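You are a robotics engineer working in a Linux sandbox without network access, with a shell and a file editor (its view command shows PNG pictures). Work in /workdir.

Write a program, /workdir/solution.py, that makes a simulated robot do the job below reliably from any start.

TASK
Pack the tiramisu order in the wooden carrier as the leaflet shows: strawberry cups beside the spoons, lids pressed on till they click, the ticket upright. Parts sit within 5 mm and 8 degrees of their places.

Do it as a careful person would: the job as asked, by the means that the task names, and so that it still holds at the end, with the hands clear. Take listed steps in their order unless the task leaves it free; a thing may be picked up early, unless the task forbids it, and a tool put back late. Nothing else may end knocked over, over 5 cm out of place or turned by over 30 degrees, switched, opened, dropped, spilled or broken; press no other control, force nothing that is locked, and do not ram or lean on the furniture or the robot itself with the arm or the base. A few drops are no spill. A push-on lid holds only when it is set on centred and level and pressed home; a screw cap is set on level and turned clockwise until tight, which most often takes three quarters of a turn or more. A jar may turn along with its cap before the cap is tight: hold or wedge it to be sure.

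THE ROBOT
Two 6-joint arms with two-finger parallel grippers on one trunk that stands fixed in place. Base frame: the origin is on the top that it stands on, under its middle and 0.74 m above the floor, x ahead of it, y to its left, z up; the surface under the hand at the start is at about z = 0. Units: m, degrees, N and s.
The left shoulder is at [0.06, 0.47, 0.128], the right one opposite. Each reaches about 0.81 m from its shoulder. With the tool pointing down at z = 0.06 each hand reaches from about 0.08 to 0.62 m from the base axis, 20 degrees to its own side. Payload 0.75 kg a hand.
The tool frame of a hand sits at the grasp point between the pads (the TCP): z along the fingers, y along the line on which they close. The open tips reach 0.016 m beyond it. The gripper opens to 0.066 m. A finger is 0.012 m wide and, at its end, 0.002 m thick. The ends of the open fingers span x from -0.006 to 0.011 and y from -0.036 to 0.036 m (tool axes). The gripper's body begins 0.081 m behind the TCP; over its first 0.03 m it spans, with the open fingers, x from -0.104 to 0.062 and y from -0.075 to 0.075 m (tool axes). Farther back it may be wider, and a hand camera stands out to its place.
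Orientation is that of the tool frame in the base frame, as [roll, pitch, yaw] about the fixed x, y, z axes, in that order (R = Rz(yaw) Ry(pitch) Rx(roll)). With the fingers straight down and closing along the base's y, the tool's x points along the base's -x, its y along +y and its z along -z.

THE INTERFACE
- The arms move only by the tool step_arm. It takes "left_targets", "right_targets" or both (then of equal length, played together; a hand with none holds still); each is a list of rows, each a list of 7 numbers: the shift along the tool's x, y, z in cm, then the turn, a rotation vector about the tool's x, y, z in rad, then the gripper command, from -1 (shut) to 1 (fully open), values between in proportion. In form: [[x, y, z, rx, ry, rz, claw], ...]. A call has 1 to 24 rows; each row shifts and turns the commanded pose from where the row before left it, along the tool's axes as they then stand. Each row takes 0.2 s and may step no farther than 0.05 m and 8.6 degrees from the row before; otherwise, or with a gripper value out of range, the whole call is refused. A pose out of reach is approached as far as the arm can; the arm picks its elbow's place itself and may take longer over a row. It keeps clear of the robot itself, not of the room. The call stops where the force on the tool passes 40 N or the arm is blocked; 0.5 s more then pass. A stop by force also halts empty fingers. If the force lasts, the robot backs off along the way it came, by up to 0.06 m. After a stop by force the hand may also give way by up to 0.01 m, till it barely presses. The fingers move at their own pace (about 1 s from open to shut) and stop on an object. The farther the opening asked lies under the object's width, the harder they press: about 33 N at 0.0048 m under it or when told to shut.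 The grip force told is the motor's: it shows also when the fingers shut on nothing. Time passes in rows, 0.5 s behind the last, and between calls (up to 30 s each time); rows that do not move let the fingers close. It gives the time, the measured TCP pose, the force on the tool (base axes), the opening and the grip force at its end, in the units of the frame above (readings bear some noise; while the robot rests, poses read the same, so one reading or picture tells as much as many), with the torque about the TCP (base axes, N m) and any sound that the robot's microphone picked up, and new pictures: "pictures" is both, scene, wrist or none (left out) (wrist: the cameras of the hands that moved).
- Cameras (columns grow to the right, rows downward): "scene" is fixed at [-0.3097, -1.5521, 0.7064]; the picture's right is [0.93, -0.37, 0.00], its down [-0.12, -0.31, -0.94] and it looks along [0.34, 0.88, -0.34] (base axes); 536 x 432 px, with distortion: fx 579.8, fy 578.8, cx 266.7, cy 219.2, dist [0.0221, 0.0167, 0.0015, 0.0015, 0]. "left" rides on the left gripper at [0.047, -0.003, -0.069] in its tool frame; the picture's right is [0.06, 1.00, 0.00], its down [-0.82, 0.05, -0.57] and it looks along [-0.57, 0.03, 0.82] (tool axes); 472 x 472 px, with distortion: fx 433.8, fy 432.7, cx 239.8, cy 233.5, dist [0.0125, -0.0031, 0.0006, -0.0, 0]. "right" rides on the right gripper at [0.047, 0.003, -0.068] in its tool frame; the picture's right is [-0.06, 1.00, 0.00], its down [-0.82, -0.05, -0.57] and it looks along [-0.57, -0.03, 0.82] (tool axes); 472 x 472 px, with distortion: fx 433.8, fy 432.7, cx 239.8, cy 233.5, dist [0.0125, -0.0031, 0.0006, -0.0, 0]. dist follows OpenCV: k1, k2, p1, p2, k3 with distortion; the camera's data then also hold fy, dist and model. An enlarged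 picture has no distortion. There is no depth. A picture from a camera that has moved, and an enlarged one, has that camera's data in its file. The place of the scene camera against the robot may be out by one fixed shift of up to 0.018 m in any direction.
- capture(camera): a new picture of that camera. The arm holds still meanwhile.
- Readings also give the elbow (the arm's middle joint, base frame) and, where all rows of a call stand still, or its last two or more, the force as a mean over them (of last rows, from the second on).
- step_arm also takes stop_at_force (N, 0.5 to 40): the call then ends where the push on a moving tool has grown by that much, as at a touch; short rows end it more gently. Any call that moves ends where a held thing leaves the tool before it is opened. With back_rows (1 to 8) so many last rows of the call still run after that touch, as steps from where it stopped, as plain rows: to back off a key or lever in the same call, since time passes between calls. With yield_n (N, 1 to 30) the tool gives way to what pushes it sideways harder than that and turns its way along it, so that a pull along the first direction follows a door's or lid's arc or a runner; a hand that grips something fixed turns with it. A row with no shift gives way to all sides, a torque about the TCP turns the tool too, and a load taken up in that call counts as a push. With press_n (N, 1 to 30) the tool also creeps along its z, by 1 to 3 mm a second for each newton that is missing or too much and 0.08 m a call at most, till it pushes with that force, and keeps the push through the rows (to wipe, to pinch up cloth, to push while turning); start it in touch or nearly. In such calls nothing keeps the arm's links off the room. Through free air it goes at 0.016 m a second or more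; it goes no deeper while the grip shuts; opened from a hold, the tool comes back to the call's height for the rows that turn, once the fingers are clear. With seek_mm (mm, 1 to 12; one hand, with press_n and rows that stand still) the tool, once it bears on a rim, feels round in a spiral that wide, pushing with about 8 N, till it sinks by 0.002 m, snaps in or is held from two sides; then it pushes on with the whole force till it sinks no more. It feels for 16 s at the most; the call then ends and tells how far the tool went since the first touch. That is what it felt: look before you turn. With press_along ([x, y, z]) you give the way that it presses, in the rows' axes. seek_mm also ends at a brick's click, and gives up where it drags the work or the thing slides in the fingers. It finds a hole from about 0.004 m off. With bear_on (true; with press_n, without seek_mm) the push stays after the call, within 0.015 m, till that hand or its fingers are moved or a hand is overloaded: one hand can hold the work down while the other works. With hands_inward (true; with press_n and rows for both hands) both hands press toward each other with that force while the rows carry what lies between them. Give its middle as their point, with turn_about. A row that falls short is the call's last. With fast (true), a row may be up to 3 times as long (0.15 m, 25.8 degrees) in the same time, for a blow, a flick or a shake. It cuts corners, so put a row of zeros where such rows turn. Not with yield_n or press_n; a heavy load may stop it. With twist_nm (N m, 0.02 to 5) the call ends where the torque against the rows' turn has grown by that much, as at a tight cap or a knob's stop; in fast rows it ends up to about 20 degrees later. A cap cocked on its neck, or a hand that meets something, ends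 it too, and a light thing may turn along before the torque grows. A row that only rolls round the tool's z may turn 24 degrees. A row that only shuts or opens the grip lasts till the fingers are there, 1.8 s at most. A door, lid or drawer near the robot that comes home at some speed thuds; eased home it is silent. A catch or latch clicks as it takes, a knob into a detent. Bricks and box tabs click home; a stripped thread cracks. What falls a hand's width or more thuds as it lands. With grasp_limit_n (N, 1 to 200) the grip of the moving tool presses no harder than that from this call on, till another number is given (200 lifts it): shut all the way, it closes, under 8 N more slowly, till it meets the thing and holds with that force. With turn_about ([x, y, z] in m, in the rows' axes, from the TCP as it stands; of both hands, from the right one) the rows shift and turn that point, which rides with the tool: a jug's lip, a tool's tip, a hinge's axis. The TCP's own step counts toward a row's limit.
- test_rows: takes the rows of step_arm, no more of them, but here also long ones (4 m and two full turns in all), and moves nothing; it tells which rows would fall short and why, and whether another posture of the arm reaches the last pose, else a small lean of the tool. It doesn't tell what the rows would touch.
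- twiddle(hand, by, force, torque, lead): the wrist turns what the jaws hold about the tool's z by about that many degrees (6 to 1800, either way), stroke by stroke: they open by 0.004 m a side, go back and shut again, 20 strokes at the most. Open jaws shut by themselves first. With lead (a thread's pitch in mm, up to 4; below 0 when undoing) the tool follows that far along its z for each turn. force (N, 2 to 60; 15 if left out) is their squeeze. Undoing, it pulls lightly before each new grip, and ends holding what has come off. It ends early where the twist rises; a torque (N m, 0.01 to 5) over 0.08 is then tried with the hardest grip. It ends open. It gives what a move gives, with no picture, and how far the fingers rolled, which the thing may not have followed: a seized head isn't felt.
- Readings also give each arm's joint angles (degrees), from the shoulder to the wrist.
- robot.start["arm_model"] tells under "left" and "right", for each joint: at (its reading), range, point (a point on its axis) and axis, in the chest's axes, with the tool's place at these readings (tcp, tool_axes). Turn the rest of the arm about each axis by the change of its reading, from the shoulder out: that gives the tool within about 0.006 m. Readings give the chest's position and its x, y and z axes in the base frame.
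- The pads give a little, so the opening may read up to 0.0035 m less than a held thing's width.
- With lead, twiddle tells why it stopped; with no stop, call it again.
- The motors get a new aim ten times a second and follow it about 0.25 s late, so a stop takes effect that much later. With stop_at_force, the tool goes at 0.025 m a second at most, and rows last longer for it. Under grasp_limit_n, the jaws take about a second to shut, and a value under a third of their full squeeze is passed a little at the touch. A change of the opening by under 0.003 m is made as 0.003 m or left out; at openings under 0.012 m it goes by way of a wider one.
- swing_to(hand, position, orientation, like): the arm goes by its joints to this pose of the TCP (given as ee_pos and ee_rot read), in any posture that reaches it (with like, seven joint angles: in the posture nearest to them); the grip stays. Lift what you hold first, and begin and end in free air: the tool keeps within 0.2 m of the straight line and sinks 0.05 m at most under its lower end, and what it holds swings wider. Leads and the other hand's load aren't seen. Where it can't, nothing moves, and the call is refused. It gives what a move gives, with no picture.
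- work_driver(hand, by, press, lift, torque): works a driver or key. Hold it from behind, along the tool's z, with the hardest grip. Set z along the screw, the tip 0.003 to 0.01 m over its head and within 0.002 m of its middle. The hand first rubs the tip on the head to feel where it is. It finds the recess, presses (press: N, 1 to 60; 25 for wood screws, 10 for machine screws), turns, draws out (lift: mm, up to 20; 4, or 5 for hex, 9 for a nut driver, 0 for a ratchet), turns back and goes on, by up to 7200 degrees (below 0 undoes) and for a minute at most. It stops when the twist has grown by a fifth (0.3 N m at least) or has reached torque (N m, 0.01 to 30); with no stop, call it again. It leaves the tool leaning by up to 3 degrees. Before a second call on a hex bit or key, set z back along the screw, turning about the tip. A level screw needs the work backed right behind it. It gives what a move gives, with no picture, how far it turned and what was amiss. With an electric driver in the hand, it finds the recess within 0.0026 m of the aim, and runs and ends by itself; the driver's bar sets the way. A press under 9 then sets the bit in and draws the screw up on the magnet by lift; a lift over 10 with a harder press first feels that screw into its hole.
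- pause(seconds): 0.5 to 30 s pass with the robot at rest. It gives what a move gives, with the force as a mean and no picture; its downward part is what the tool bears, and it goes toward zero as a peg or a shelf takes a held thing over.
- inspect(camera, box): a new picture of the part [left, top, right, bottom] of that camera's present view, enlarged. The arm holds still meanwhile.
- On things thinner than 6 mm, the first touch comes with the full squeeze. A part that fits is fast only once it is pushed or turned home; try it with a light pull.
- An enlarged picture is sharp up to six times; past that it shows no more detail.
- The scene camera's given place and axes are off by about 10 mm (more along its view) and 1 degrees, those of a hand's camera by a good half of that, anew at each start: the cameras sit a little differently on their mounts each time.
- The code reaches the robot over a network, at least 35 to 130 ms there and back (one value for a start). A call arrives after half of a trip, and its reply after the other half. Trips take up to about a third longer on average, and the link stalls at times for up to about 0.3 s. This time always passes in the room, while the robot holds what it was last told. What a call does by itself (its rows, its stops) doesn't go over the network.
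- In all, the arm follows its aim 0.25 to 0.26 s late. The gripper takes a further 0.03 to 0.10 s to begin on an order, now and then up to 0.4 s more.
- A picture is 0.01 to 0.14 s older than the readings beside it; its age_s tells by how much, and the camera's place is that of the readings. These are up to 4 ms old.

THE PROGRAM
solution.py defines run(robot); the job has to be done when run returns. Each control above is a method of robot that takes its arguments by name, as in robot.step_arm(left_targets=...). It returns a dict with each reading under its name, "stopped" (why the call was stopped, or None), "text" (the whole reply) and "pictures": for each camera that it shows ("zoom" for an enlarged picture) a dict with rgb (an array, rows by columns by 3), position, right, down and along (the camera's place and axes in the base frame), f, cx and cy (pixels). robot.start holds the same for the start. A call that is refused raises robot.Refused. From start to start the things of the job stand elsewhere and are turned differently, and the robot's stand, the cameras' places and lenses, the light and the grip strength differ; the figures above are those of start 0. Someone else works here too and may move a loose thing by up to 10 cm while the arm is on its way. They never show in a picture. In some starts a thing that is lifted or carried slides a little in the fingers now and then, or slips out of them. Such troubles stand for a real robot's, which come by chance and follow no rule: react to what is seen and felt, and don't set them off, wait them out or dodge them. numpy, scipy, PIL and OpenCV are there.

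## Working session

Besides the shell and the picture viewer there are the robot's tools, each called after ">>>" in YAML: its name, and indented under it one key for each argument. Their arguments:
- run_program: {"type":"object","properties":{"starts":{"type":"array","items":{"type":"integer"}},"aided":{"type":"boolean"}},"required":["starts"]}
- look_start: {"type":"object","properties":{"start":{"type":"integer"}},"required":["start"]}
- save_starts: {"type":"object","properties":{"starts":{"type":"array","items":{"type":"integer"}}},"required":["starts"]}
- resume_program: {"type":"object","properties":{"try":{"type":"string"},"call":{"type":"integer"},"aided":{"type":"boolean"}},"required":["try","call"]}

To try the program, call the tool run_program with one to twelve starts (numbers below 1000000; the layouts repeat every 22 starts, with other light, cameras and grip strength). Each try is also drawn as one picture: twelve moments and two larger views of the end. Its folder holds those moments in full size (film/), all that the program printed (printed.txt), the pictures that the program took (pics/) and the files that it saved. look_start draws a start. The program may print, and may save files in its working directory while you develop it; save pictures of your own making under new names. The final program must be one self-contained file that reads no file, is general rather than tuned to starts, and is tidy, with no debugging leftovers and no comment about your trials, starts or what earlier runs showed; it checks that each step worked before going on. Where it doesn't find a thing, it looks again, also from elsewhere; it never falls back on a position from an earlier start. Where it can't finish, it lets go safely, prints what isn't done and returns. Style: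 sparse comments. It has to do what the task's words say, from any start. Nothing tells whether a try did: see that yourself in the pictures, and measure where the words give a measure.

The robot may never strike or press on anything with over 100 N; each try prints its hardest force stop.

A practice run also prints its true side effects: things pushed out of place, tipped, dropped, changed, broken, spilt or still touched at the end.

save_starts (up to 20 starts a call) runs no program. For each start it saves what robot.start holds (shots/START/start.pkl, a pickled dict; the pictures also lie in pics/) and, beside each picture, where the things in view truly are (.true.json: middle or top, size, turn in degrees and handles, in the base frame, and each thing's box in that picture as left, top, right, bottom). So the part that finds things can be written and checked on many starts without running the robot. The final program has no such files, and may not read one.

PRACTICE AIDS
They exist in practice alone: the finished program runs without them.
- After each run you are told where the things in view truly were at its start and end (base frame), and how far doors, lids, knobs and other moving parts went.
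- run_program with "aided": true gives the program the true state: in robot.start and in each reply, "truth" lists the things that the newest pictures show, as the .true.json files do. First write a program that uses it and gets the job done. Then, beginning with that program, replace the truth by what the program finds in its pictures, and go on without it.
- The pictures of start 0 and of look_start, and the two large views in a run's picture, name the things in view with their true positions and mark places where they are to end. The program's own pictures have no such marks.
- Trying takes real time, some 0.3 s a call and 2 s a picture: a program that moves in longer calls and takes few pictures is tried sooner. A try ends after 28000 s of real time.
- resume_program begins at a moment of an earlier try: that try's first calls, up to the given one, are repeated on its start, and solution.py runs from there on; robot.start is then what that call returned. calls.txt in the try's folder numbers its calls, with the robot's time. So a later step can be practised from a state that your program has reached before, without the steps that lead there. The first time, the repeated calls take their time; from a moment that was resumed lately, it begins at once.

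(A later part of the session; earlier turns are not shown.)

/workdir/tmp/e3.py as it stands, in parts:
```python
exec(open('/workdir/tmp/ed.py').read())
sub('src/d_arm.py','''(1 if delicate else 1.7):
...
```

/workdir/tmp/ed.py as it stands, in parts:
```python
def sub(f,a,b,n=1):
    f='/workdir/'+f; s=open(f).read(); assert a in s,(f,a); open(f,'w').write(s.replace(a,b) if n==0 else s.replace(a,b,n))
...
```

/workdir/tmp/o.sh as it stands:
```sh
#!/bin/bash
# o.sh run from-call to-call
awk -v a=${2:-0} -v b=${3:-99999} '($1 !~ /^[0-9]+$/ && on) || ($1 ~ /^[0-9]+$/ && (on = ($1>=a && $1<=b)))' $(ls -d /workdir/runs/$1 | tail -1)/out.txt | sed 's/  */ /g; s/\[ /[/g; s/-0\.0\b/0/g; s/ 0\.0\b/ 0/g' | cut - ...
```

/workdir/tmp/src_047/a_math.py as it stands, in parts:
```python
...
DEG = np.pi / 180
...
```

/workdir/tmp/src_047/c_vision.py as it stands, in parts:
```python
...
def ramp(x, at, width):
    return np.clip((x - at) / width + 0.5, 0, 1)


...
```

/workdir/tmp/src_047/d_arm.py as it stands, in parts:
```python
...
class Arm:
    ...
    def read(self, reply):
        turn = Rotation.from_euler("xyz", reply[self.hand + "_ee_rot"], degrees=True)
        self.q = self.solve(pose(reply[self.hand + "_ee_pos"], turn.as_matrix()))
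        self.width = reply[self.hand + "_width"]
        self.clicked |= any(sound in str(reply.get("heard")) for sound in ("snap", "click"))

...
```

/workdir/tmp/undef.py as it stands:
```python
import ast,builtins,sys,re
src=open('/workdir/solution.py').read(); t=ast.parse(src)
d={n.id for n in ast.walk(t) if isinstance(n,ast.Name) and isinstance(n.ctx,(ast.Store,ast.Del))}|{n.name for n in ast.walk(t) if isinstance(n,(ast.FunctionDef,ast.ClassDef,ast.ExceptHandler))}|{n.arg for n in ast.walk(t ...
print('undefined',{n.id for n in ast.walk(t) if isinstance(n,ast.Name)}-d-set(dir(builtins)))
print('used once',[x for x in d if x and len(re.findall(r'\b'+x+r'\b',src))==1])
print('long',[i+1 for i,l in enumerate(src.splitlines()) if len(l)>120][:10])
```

View /workdir/runs/054_start305/film.png

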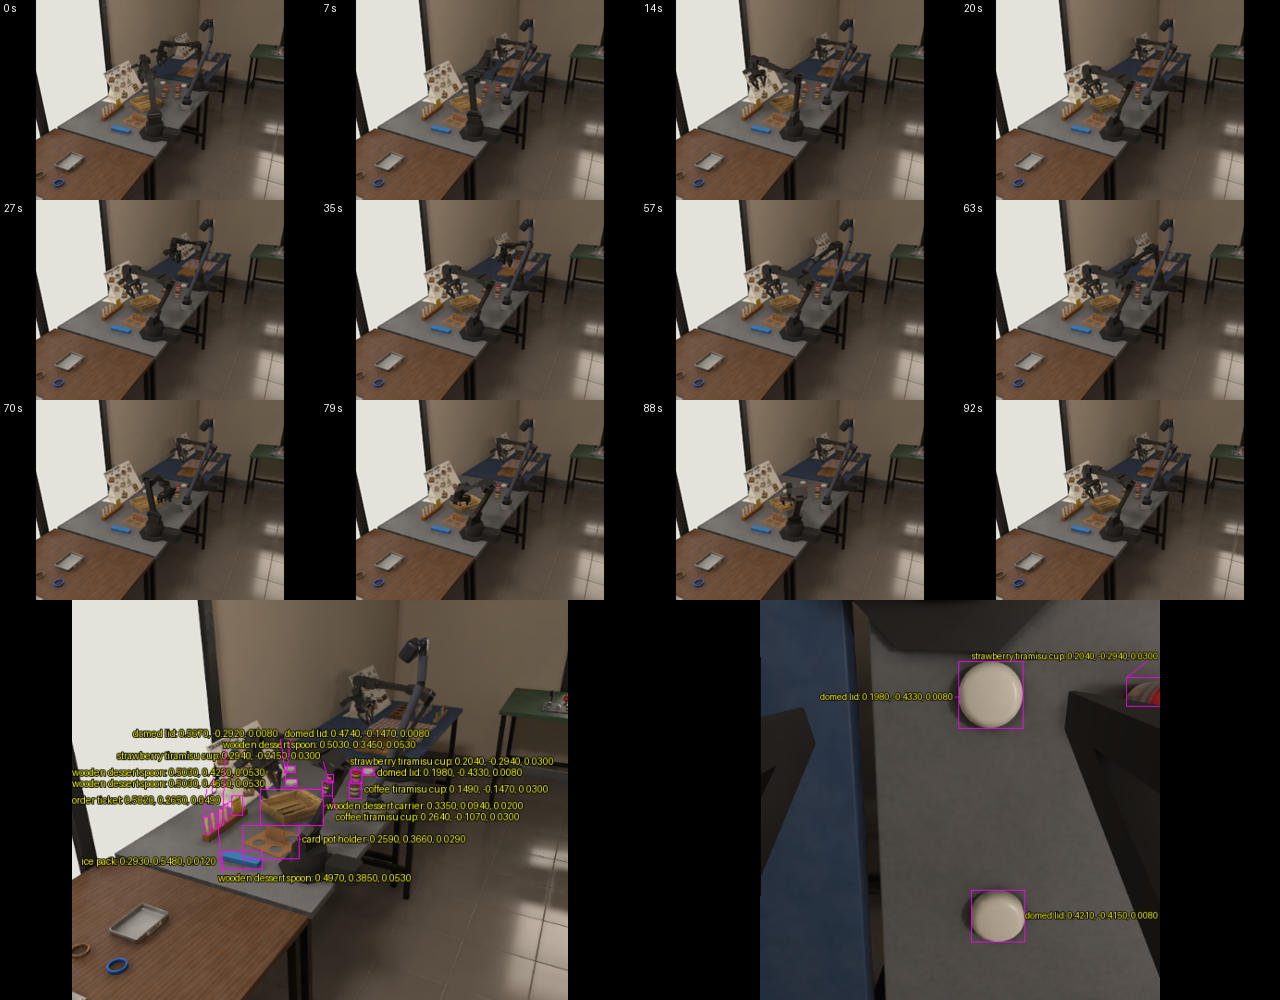

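```bash
cd /workdir; cat tmp/dev.py | cut -c1-220; echo; cat tmp/dry.py | cut -c1-220; cat build.py; grep -n "\.maps\|\.hue\|\.saturation\|\.warmth\|\.level\|\.map(" src/*.py | cut -c1-170
```

```text
import sys,pickle,glob,json,os,time
G=globals()
for f in sorted(glob.glob('/workdir/src/*.py')): exec(compile(open(f).read(),f,'exec'),G)
np.set_printoptions(suppress=True,precision=2,linewidth=200)
def wrap(a): return (a+np.pi)%(2*np.pi)-np.pi
U=np.repeat([1000,1/DEG],3)
def draw(fit,im=None,scale=2):
    if im is None: im=cv2.resize(fit.view.rgb.astype(np.uint8),None,fx=scale,fy=scale,interpolation=cv2.INTER_CUBIC)
    p,uv,n,k=fit.outline()
    for a,kk in zip(uv,k): cv2.circle(im,tuple(((a+.5)*scale*16-8).round().astype(int)),int(10*scale**.5),[(0,255,0),(0,255,255),(255,0,255)][kk],-1,cv2.LINE_AA,4)
    return im
def show(ims,cols=2,out='/workdir/tmp/m.png',size=None):
    ims=[cv2.resize(i,(size,size),interpolation=cv2.INTER_AREA) if size else i for i in ims]
    while len(ims)%cols: ims.append(ims[0]*0)
    cv2.imwrite(out,np.vstack([np.hstack(ims[i:i+cols]) for i in range(0,len(ims),cols)])[...,::-1])
def fat(r):
    r=dict(r); r['pictures']={k:{**p,'rgb':cv2.imdecode(p['rgb'],1)} for k,p in r.get('pictures',{}).items()}; return r
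def load(run):
    d=glob.glob(f'/workdir/runs/{run}')[0]; L=pickle.load(open(d+'/log.pkl','rb'))
    class Rb: start=fat(L[0][2])
    R=Room(Rb); V=[]
    for i,(n,k,r) in enumerate(L):
        for a in R.arms:
            if a.hand+'_ee_pos' in r: a.read(r)
            if i and a.hand in r['pictures']: v=View(fat(r)['pictures'][a.hand],a); v.i=i; V.append(v)
    for a in R.arms: find_mount(a,[v for v in V if v.arm is a][:6])
    for v in V: v.develop()
    R.truth=json.load(open(d+'/truth.json')) if os.path.exists(d+'/truth.json') else None
    return R,V,L
def truthT(t):
    n=t['name']; T=flat(*t['centre'][:2],t['yaw']*DEG)
    if 'carrier' in n: T=T@pose((-.01,-.007,0))
    if 'spoon' in n or 'ticket' in n: T=raised(T,.006)
    return T
NAMES={'carrier':'carrier','ice pack':'ice','pot holder':'holder','strawberry cup':'straw','coffee cup':'coffee','lid':'lid','spoon':'spoon','ticket':'ticket'}
def layout(S):
    class Rb: start=pickle.load(open(f'/workdir/shots/{S}/start.pkl','rb'))
    R=Room(Rb); tr={}
    for f in sorted(glob.glob(f'/workdir/shots/{S}/pics/*.true.json')):
        for t in json.load(open(f))['things']: tr[(t['name'],tuple(t['centre']))]=t
    tr=list(tr.values())
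    for th in R.things:
        c=[t for t in tr if NAMES.get(th.kind.name,'??') in t['name']]
        if c: th.T=truthT(c[0]); tr.remove(c[0])
    tk=R.all_of(TICKET)[0].T; R.rack.T=flat(round(tk[0,3],2),tk[1,3]+.0855)
    x=R.rack.T[0,3]; R.leaflet.T=flat(x+.032,R.rack.T[1,3]-.35)@pose((-.005,0,0),about(1,27*DEG))
    for a in R.arms: a.q=a.angles(outlook(a,*PARKED))
    return R
def restore(run,call=None):
    d=glob.glob(f'/workdir/runs/{run}')[0]; L=pickle.load(open(d+'/log.pkl','rb')); S=pickle.load(open(d+'/states.pkl','rb'))
    class Rb: start=fat(L[0][2])
    R=Room(Rb); k=max(i for i in S if call is None or i<=call); st=pickle.loads(S[k])
    for a,s in zip(R.arms,st['arms']): vars(a).update(s)
    for t,s in zip(R.things,st['things']): vars(t).update({**s,'base':None if s['base'] is None else R.things[s['base']]})
    return R,L

# dry.py [-v] layouts... : kinematic dry run; layouts >= 22 are jittered copies
exec(open('/workdir/tmp/dev.py').read())
import traceback
VERB='-v' in sys.argv
class W: pass
def gap2(a,b):
    pts=np.vstack([np.linspace(p,q,12) for s in a.kind.solids for p,q in itertools.combinations([np.r_[c,0.002] for c in itertools.product(*s.T[:2])],2)]) if not a.kind.round else circle(.028,.002,16)[0]
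    return min(distance(s*[1,1,0]+[[0,0,-1],[0,0,1]],carry(inv(flat(*b.T[:2,3],yaw_of(b.T)))@a.T,pts),b.kind.round).min() for s in b.kind.solids)
def make(S):
    R=layout(S%22); rng=W.rng=np.random.default_rng(S); base=layout(1); off=R.rack.T[:3,3]-base.rack.T[:3,3]
    loose=[R.carrier]+R.things[3:13]; done=[R.rack,R.leaflet]+[t for t in loose if t.T is not None and S<22]
    for t,b in zip(loose,[base.carrier]+base.things[3:13]):
        if t in done: continue
        T0=t.T if t.T is not None else shifted(b.T,off)
        for i in range(2000):
            yaw=yaw_of(T0)+rng.normal()*8*DEG if t is R.carrier and rng.random()<.6 else rng.uniform(-np.pi,np.pi)
            t.T=flat(*(T0[:2,3]+rng.uniform(-1,1,2)*(.02 if t is R.carrier else .035)*(1+i/30)),yaw)
            if all(min(gap2(t,o),gap2(o,t))>.012 for o in done) and all(np.linalg.norm(t.T[:2,3]-a.shoulder[:2])>(.142 if t.kind.round else .17) for a in R.arms) and np.hypot(*t.T[:2,3])>.11: break
        done.append(t)
    for thing,y in zip(R.all_of(TICKET)+R.all_of(SPOON),(RACK_TICKET,)+RACK_SLOTS): R.put(thing,R.rack.T@flat(0,y*MM,-np.pi/2,RACK_FLOOR),R.rack)
    W.T={t:t.T@(twist(np.r_[0,0,0,rng.choice([-1,1],2)*2*DEG*[1,t.kind is SPOON][::-1][0],0]) if t.kind in FLAT else np.eye(4)) for t in R.things}
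    for t in R.things[2:]+[R.carrier]:
        if not t.base: R.put(t,t.T@flat(*rng.normal(size=2)*.7*MM,0.003*rng.normal()))
    for a in R.arms: a.true=rng.normal(size=6)*.045*DEG; a.doubt=spread(1.2,1.2,1.2,.3,.3,.3); a.held=None; a.grey=np.zeros(2)
    W.R=R; W.notes=[]; W.errs=[]; W.picks=[]; W.rows=0; W.gap=1
    return R
def note(*a):
    s=' '.join(map(str,a)); W.notes.append(s)
    if VERB: print('  *',s)
def true_tool(a,q=None): return a.tool((a.q if q is None else q)+a.true)
def move(a,q):
    a.q=q
    if a.held: W.T[a.held]=true_tool(a)@a.tgrip
def follow(a,path,pace=0.04,**k):
    path=np.array(path); R=W.R; W.rows+=len(a.paced(np.vstack([a.q,path]),pace))
    if a.strain(path).max()>1.1: note('strain %.2f'%a.strain(path).max(),a.hand,W.step,sys._getframe(2).f_code.co_name)
    g=clearance(a,a.tool(path),hand_balls(a.width),R.obstacles(a,*[W.thing]),-1).min()
    if g<-0.001: note('gap %.0f'%(g*1e3),a.hand,W.step,sys._getframe(2).f_code.co_name)
    move(a,path[-1]+W.rng.normal(size=6)*.1*DEG); return {},True
Arm.follow=follow
TOL={ICE:(2,1.5),HOLDER:(1.6,1.6),STRAWBERRY:(3.5,3.5),COFFEE:(3.5,3.5),LID:(2,2),SPOON:(1.15,3),TICKET:(1.5,.95)}
def seat_of(t,T):
    S=[W.T[W.R.carrier]@s for s in seats(t.kind)]; return min(S,key=lambda s:apart(s,T))
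def descend(a,goal,point,gate,gauge):
    up=raised(goal,gate); follow(a,a.angles(blend(a.tool(),up,[.5,1])),.005); move(a,a.angles(up))
    if a.held:
        t=a.held; T=W.T[t]; s=seat_of(t,T)
        if apart(s,T)<.02:
            e=(inv(s)@T)[:2,3]/MM; r=np.abs(e/TOL[t.kind]).max(); W.errs.append((t.kind.name[:3],r))
            if VERB: print('   entry',e)
            if r>1: return gate
    follow(a,a.angles(blend(up,goal,[.5,1])),.005); move(a,a.angles(goal)); return 0.
Arm.descend=descend
def fingers(a,w,**k):
    a.opening=w; a.width=w
    if w==0 and W.hold and not a.held:
        if a.partner.held: note('handover miss',(inv(true_tool(a))@W.T[W.thing]@pose(W.hold.height*UP))[:3,3]*1e3)
        t=W.thing; a.held=t; a.width=W.hold.width; G=inv(true_tool(a))@W.T[t]; P=pose(W.hold.pad)
        G=P@twist(W.rng.normal(size=6)*[.7*MM,0,.7*MM,0,1*DEG,0])@inv(P)@G
        a.tgrip=shifted(G,[0,-carry(G,UP*W.hold.height)[1],0]); move(a,a.q)
    elif w>0 and a.held:
        t=a.held; a.held=None
        if a.partner.held is t: return
        s=seat_of(t,W.T[t]); T=W.T[t]
        W.T[t]=s@flat(0,0,0 if t.kind.round else round(yaw_of(inv(s)@T)/np.pi)*np.pi) if apart(s,T)<.006 else flat(*T[:2,3],yaw_of(T),RACK_FLOOR*(t.kind in FLAT))
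Arm.fingers=fingers
def press(a,p): a.clicked=True
Arm.press=press; Arm.relax=lambda a:None
def look(R,a):
    v=R.blank(a); v.true={t:inv(true_tool(a)@a.mount)@T for t,T in W.T.items()}; return v
Room.look=look
def settle(f,reach):
    M=min([M for t,M in f.view.true.items() if t.kind.shape is f.shape],key=lambda M:np.linalg.norm((M-f.M)[:3,3]))
    k=[t.kind for t in W.T if t.kind.shape is f.shape][0]
    yaws=np.arange(0,360,1 if k.round else 360 if k is CARRIER else 180)*DEG; Ms=M@pose(np.zeros((len(yaws),3)),about(2,yaws)); M=Ms[np.argmin(np.abs(Ms-f.M).sum((1,2)))]
    bias=W.rng.normal(size=3)*.25
    for i in range(3):
        p,uv,n,kind=f.outline()
        if len(p)<8: return f
        f.solve(p,f.view.project(carry(M,p))+n*bias[2]+bias[:2],n,np.where(kind==CREASE,.3,1),3 if i==0 else .7)
    f.count=int((kind!=CREASE).sum()); f.support=f.edged=f.count/max(f.count,8); return f
Fit.settle=settle
def locate(R,t,views,anywhere=False):
    if t.base is None:
        T=W.T[t]; R.put(t,flat(*T[:2,3]+W.rng.normal(size=2)*.7*MM,yaw_of(T)))
    return True
def survey(R): pass
_pick=pick
def pick(R,a,t,h,g):
    W.thing,W.hold=t,h; W.picks.append('%s%+d%s'%(a.hand[0],round(-np.arcsin(g[2,0])/DEG),'e'*HOLDS[t.kind].index(h)))
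    if VERB: print(W.step,W.picks[-1])
    try: _pick(R,a,t,h,g)
    finally: W.hold=None
_pack=pack
def pack(R,k,s):
    W.step=k.name[:3]+str(sum(t.base is R.carrier for t in R.all_of(k))); W.thing=None; _pack(R,k,s)
_relay=relay
def relay(R,t,T,c):
    t0=time.time(); A=t.T; _relay(R,t,T,c); note('relay %.1f'%c,W.step,A[:2,3],t.T[:2,3],'%.0fs'%(time.time()-t0))
_rec=recover
def recover(R,seat,tr): note('TROUBLE',W.step,tr); _rec(R,seat,tr)
_watch=watch
def watch(R,a,*x,**k):
    r=_watch(R,a,*x,**k)
    if not r and sys._getframe(1).f_code.co_name=='onlook': note('no onlook',W.step)
    return r
_sight=sight
def sight(R,v,t,T,cov,doubt=None):
    f=_sight(R,v,t,T,cov,doubt)
    if VERB and '-f' in sys.argv:
        M=v.true[t]; e=inv(M)@f.M; c=v.camera
        print('      ',sys._getframe(1).f_code.co_name,v.arm.hand[0],t.kind.name[:6],f.count,e[:3,3]*1e3,np.sqrt(np.diag(f.cov))[:3]*1e3,'eye',(inv(M)[:3,3]*1e3).round())
    return f
_Room=Room
def one(S):
    global Room
    t0=time.time(); Room=_Room; R=make(S); Room=lambda robot:R; out=[]
    G['print']=lambda *a: (note(*a) if str(a[0]).startswith(('Stopped','Not conf','The ')) else __builtins__.print(*a))
    try: run(None)
    except Exception: note(traceback.format_exc())
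    del G['print']
    return '%d (%.0fs, %d rows, C %.0f,%.0f,%.0f) %s | %s %s'%(S,time.time()-t0,W.rows,*R.carrier.T[:2,3]*1e3,yaw_of(R.carrier.T)/DEG,' '.join(W.picks),' '.join('%s%.1f'%e for e in W.errs if e[1]>.75),''.join('\n    '+n 
if __name__=='__main__':
    L=[s for a in sys.argv[1:] if a[0]!='-' for s in (range(int(a.split('-')[0]),int(a.split('-')[1])+1) if '-' in a else [int(a)])]
    if len(L)==1: print(one(L[0]))
    else:
        import multiprocessing as mp
        with mp.Pool(2) as p:
            for r in p.imap(one,L): print(r,flush=True)
import sys,glob
parts=sorted(glob.glob('/workdir/src/*.py'))+sys.argv[1:]
open('/workdir/solution.py','w').write('\n'.join(open(p).read().rstrip('\n')+'\n' for p in parts).replace('\n\n\n\n','\n\n\n'))
src/c_vision.py:26:        self.maps = {}
src/c_vision.py:30:        self.level = logs.mean(2)
src/c_vision.py:35:                dull = self.free & (np.abs(chroma - self.grey).max(2) < radius) & (self.level > 3.6)
src/c_vision.py:39:        self.hue, self.saturation, self.warmth = np.arctan2(a, b) / DEG, np.hypot(a, b), a + b
src/c_vision.py:40:        self.table = min(np.percentile(self.level[self.free], 35), self.arm.table + 0.15)
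src/c_vision.py:80:        if tint not in self.maps:
src/c_vision.py:82:                bright = self.level + 2.5 * np.clip(self.warmth, 0, 0.2)  # what lies in shade looks warmer
src/c_vision.py:83:                m = ramp(bright, self.table + 0.36, 0.4) * ramp(-self.saturation, -0.23, 0.1)
src/c_vision.py:85:                m = ramp(-self.level, 0.4 - self.table, 0.5)
src/c_vision.py:88:                m = (ramp(self.hue, low, 4) * ramp(-self.hue, -high, 4)
src/c_vision.py:89:                     * ramp(self.saturation, least, least * 0.8))
src/c_vision.py:90:            self.maps[tint] = m.astype(np.float32)
src/c_vision.py:91:        return self.maps[tint]
src/c_vision.py:120:        for which, image, gain in ((RIM, view.map(tint), 1.0), (SLOT, view.level, 1.5)):
src/c_vision.py:168:        inner = sample(view.map(shape.tint), np.array([uv - 3 * normal, uv - 8 * normal])).max(0)
src/c_vision.py:195:        image = np.where(self.view.free, self.view.map(self.shape.tint), np.nan)
src/f_survey.py:73:        total += w * (sample(view.map(tint), uv.reshape(len(ys), len(xs), 2)).ravel() - 0.5)
```

```bash
cd /workdir; W=150 bash tmp/o.sh 054_start153 305 345; echo; W=150 bash tmp/o.sh 054_start153 105 120
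```

```text
 308 526 descend gate 18: 30.4/0.8 24.3/1.6 21.3/0.6 14.7/1.6 13.8/1.1 10.3/1.4 6.7/0.9 2.5/1.0 -1.1/1.0 [0 -0.1 0.3]
 309 528 shut 47.7 F 8.6
 311 530 fit#373 l coffee OK 0.72/0.72 43 [0.8 -1.1 0.7 -1.2 -0.7 0] 
 311 530 fit#374 l coffee OK 0.72/0.72 43 [0.8 -1.1 0.7 -1.2 -0.7 0] 
 314 538 fit#375 r carrie BAD 0.32/0.32 42 [0.9 -0.4 -0.2 0 -0.1 -0.1] 
 314 538 fit#376 r carrie BAD 0.32/0.32 43 [0.8 -0.3 -0.4 0.1 -0.1 -0.3] 
 314 538 fit#377 r carrie BAD 0.32/0.32 43 [0.8 -0.3 -0.4 0.1 -0.1 -0.3] 
 314 538 fit#378 r carrie BAD 0.35/0.35 46 [-0.4 -0.1 -1.4 0.4 0.4 -0.3] 
 314 538 track TROUBLE the carrier isn't where it was
 314 538 place TROUBLE the carrier isn't where it was
 314 538 recover 
 314 538 put_back left
 317 546 fit#379 l coffee OK 0.72/0.72 43 [0.3 -0.1 -0.1 -1.0 -0.8 0] 
 317 546 fit#380 l coffee OK 0.71/0.71 42 [0.3 -0.1 -0.1 -1.0 -0.8 0] 
 329 562 descend gate 5: 16.7/0.4 7.2/1.0 6.2/1.0 5.4/1.5 2.7/1.1 2.3/0.5 1.4/1.6 1.1/2.2 1.2/0.3 0.7/0.5!3 0.7/0.3!3 0.7/0.4!3 [0.2 0.3 -0.1]
 332 566 search carrier
 334 569 fit#381 l carrie OK 1.00/1.00 374 [0.5 0.4 0.6 0.1 -0.1 0] 
 334 569 search -> True
 334 569 search coffee cup
 337 578 fit#382 r coffee OK 0.87/0.87 59 [0.7 -2.1 -0.2 -0.1 0 0] 
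 337 578 fit#383 r lid OK 0.99/0.99 95 [-0.3 -0.4 -0.4 0 0 0.1] 
 337 578 fit#384 r lid BAD 0.00/0.00 0 [-0.7 -3.7 0 0 0 0] 
 337 578 fit#385 r lid OK 0.91/0.91 87 [-0.3 -0.3 -1.5 -0.1 0.2 0] 
 337 578 search -> True
 338 582 pick left coffee cup tilt 32 w51
 340 587 fit#386 l coffee OK 1.00/1.00 36 [-0.4 1.1 1.0 0 0 0] 

 107 202 fit#291 l carrie OK 1.00/1.00 284 [-0.1 0.2 0.4 0 0 0] 
 107 202 fit#292 l ice pa OK 0.98/0.98 94 [0.4 0.3 0 0 0 0.1] 
 107 202 pack pot holder 
 107 202 search pot holder
 109 206 fit#293 l pot ho OK 1.00/1.00 269 [-0.9 -0.5 -0.3 0.2 0 0] 
 109 206 search -> True
 109 206 pick left pot holder tilt 0 w4
 111 208 fit#294 l pot ho BAD 0.36/0.36 37 [-1.8 0.5 0.6 -0.1 0.1 -1.1] 
 111 208 pick TROUBLE the pot holder isn't where it was
 111 208 recover 
 111 208 search carrier
 113 212 fit#295 l carrie OK 1.00/1.00 455 [-0.2 0.1 -0.1 0 0 0] 
 113 212 search -> True
 113 212 search pot holder
 115 216 fit#296 l pot ho BAD 0.24/0.25 64 [-1.8 -0.3 -0.5 0 0.1 -1.3] 
 115 216 fit#297 l pot ho OK 1.00/1.00 245 [1.1 -0.6 -0.4 0.1 0 -0.6] 
 115 216 fit#298 l pot ho BAD 0.42/0.42 102 [-5.6 3.8 0 0 0 -0.6] 
 115 216 search -> True
 115 216 pick left pot holder tilt -8 w4
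 118 224 fit#299 l pot ho OK 0.99/0.99 114 [0.7 0.7 -0.2 0.3 0.3 0] 
```

```bash
cd /workdir; cat > tmp/e1.py <<'E'
exec(open('/workdir/tmp/ed.py').read())
sub('src/c_vision.py',"""        a, b = np.moveaxis(chroma - np.float32(self.grey), 2, 0)
        self.hue, self.saturation, self.warmth = np.arctan2(a, b) / DEG, np.hypot(a, b), a + b
""","""        self.chroma = np.moveaxis(chroma - self.grey, 2, 0).astype(np.float16, order="C")
""")
sub('src/c_vision.py',"""        if tint != self.tint:
            if tint == "white":
                bright = self.level + 2.5 * np.clip(self.warmth, 0, 0.2)  # what lies in shade looks warmer
                m = ramp(bright, self.table + 0.36, 0.4) * ramp(-self.saturation, -0.23, 0.1)
""","""        if tint != self.tint:
            a, b = self.chroma.astype(np.float32)
            hue, saturation = np.arctan2(a, b) / DEG, np.hypot(a, b)
            if tint == "white":
                bright = self.level + 2.5 * np.clip(a + b, 0, 0.2)  # what lies in shade looks warmer
                m = ramp(bright, self.table + 0.36, 0.4) * ramp(-saturation, -0.23, 0.1)
""")
sub('src/c_vision.py',"""                m = (ramp(self.hue, low, 4) * ramp(-self.hue, -high, 4)
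                     * ramp(self.saturation, least, least * 0.8))
""","""                m = ramp(hue, low, 4) * ramp(-hue, -high, 4) * ramp(saturation, least, least * 0.8)
""")
E
python3 tmp/e1.py; python3 tmp/mem.py 054_start304 src; python3 tmp/mem.py 054_start102 tmp/src_047;  python3 tmp/mem.py 054_start102 src; sed -n 12,42p src/c_vision.py; sed -n 76,93p src/c_vision.py
```

```text
before 97 peak 279 MB; cpu 16.9 calls 49 checksum 86.40635
before 98 peak 405 MB; cpu 16.8 calls 62 checksum 86.01201
before 98 peak 282 MB; cpu 16.7 calls 62 checksum 86.01245

class View:
    """One picture of a hand camera, with the arm's readings at that moment."""

    def __init__(self, picture, arm):
        self.picture, self.arm, self.q, self.width = picture, arm, arm.q.copy(), arm.width
        self.rgb = cv2.GaussianBlur(picture["rgb"].astype(np.float32), (0, 0), 0.7)
        self.size = np.array(self.rgb.shape[1::-1])
        self.f = np.array([picture["f"], picture.get("fy", picture["f"])])
        self.c = np.array([picture["cx"], picture["cy"]])
        self.dist = np.array(picture.get("dist", np.zeros(5)), float)
        self.develop()

    def develop(self):
        self.tint, self.likeness = None, None
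        self.cover(self.arm.mount)
        logs = np.log(cv2.GaussianBlur(self.rgb, (0, 0), 0.8) + 3)
        chroma = logs[..., :2] - logs[..., 1:]
        self.level = logs.mean(2)
        self.grey = self.arm.grey
        if self.grey is None:
            self.grey = np.zeros(2)
            for radius in (0.25, 0.12, 0.06):
                dull = self.free & (np.abs(chroma - self.grey).max(2) < radius) & (self.level > 3.6)
                if dull.mean() > 0.05:
                    self.grey = np.median(chroma[dull], axis=0)
        self.chroma = np.moveaxis(chroma - self.grey, 2, 0).astype(np.float16, order="C")
        self.table = min(np.percentile(self.level[self.free], 35), self.arm.table + 0.15)

    @property
    def camera(self):

    def map(self, tint):
        """How much each pixel looks like that material, 0 to 1."""
        if tint != self.tint:
            a, b = self.chroma.astype(np.float32)
            hue, saturation = np.arctan2(a, b) / DEG, np.hypot(a, b)
            if tint == "white":
                bright = self.level + 2.5 * np.clip(a + b, 0, 0.2)  # what lies in shade looks warmer
                m = ramp(bright, self.table + 0.36, 0.4) * ramp(-saturation, -0.23, 0.1)
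            elif tint == "dark":
                m = ramp(-self.level, 0.4 - self.table, 0.5)
            else:
                low, high, least = TINTS[tint]
                m = ramp(hue, low, 4) * ramp(-hue, -high, 4) * ramp(saturation, least, least * 0.8)
            self.tint, self.likeness = tint, m.astype(np.float32)
        return self.likeness
```

```bash
cd /workdir; python3 build.py; python3 tmp/undef.py; python3 -c "import solution; print(solution.run)"; wc -l solution.py; grep -n "open(\|pickle\|truth\|import " solution.py; grep -n "#" solution.py | grep -v "# -----" | cut -c1-170; rm -rf tmp/src_055; cp -r src tmp/src_055; cp solution.py tmp/final_055.py
```

```text
undefined set()
used once []
long []
<function run at 0x7f573af7d8a0>
1961 solution.py
5:import copy
6:import itertools
8:import cv2
9:import numpy as np
10:from scipy.spatial.transform import Rotation
175:                if axis == 2 or solid[1, 2] - solid[0, 2] > 4 * MM:  # the walls of a sheet blur with its top
332:# Each part's frame lies under its middle. The carrier's x points to the spoons, its y to the ticket.
337:        self.height = height * MM  # where its footprint shows best
338:        self.turns = turns  # how many yaws its footprint allows
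383:# hue (degrees) and least saturation in the plane of log(R/G), log(G/B)
462:                bright = self.level + 2.5 * np.clip(a + b, 0, 0.2)  # what lies in shade looks warmer
562:        for solids, M, alike in self.behind:  # no edge shows against a thing that looks alike
589:            # neighbouring samples share their errors
613:STIFFNESS = np.array([43, 265, 227, 10, 37, 10])  # of the joints, N m / rad
614:LEAST_BEND = np.array([-np.inf, -np.inf, 2, -np.inf, 2, -np.inf]) * DEG  # beyond straight a joint would fold back
615:# joint offsets, shift of the arm's base, length and turn of the hand
617:# how far the reckoned pose of a hand may be off, as its calibration goes on
956:# how far a way is lifted, drawn in and swung aside at either end: plain ones first, then an assortment
959:# radius round the shoulder, height, tilt and azimuth (below 0: inward)
968:        self.base, self.seat = None, None  # the rack or carrier that it sits in, and its pose there
1045:            # near either end the gap may be as small as it is there
1097:    if doubt is None:  # an arm reckons best near the carrier, on which it is calibrated
1284:    # a camera that sits far forward has both fingers in sight only when they are partly shut
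1324:        room.leaflet.T = T @ pose((-5 * MM, 0, 0), about(1, 27 * DEG))  # it leans back
1372:        self.headings = np.array(headings) * DEG  # of the tool in the part's frame
1373:        self.height, self.back = height * MM, back * MM  # of the grip on the part
1374:        self.pad = np.array([2 * MM, 0, TIP - depth * MM])  # of the grip on the tool
1376:        self.thin = width < 3  # the hand's own camera then sees the part edge on
1390:# how high over its seat a part meets its opening, and how well centred it must be there along x and y (mm)
1394:# where one arm may leave a thing for the other, or hold it out
1422:        end_on = (thing.kind in FLAT) * np.exp(-((tilt / DEG + 35) / 14) ** 2)  # as its camera would see it
1478:# where to aim, one after the other, at an opening that a part doesn't enter
1751:    except Blocked:  # it has turned so far in the fingers that it can't be held level
```

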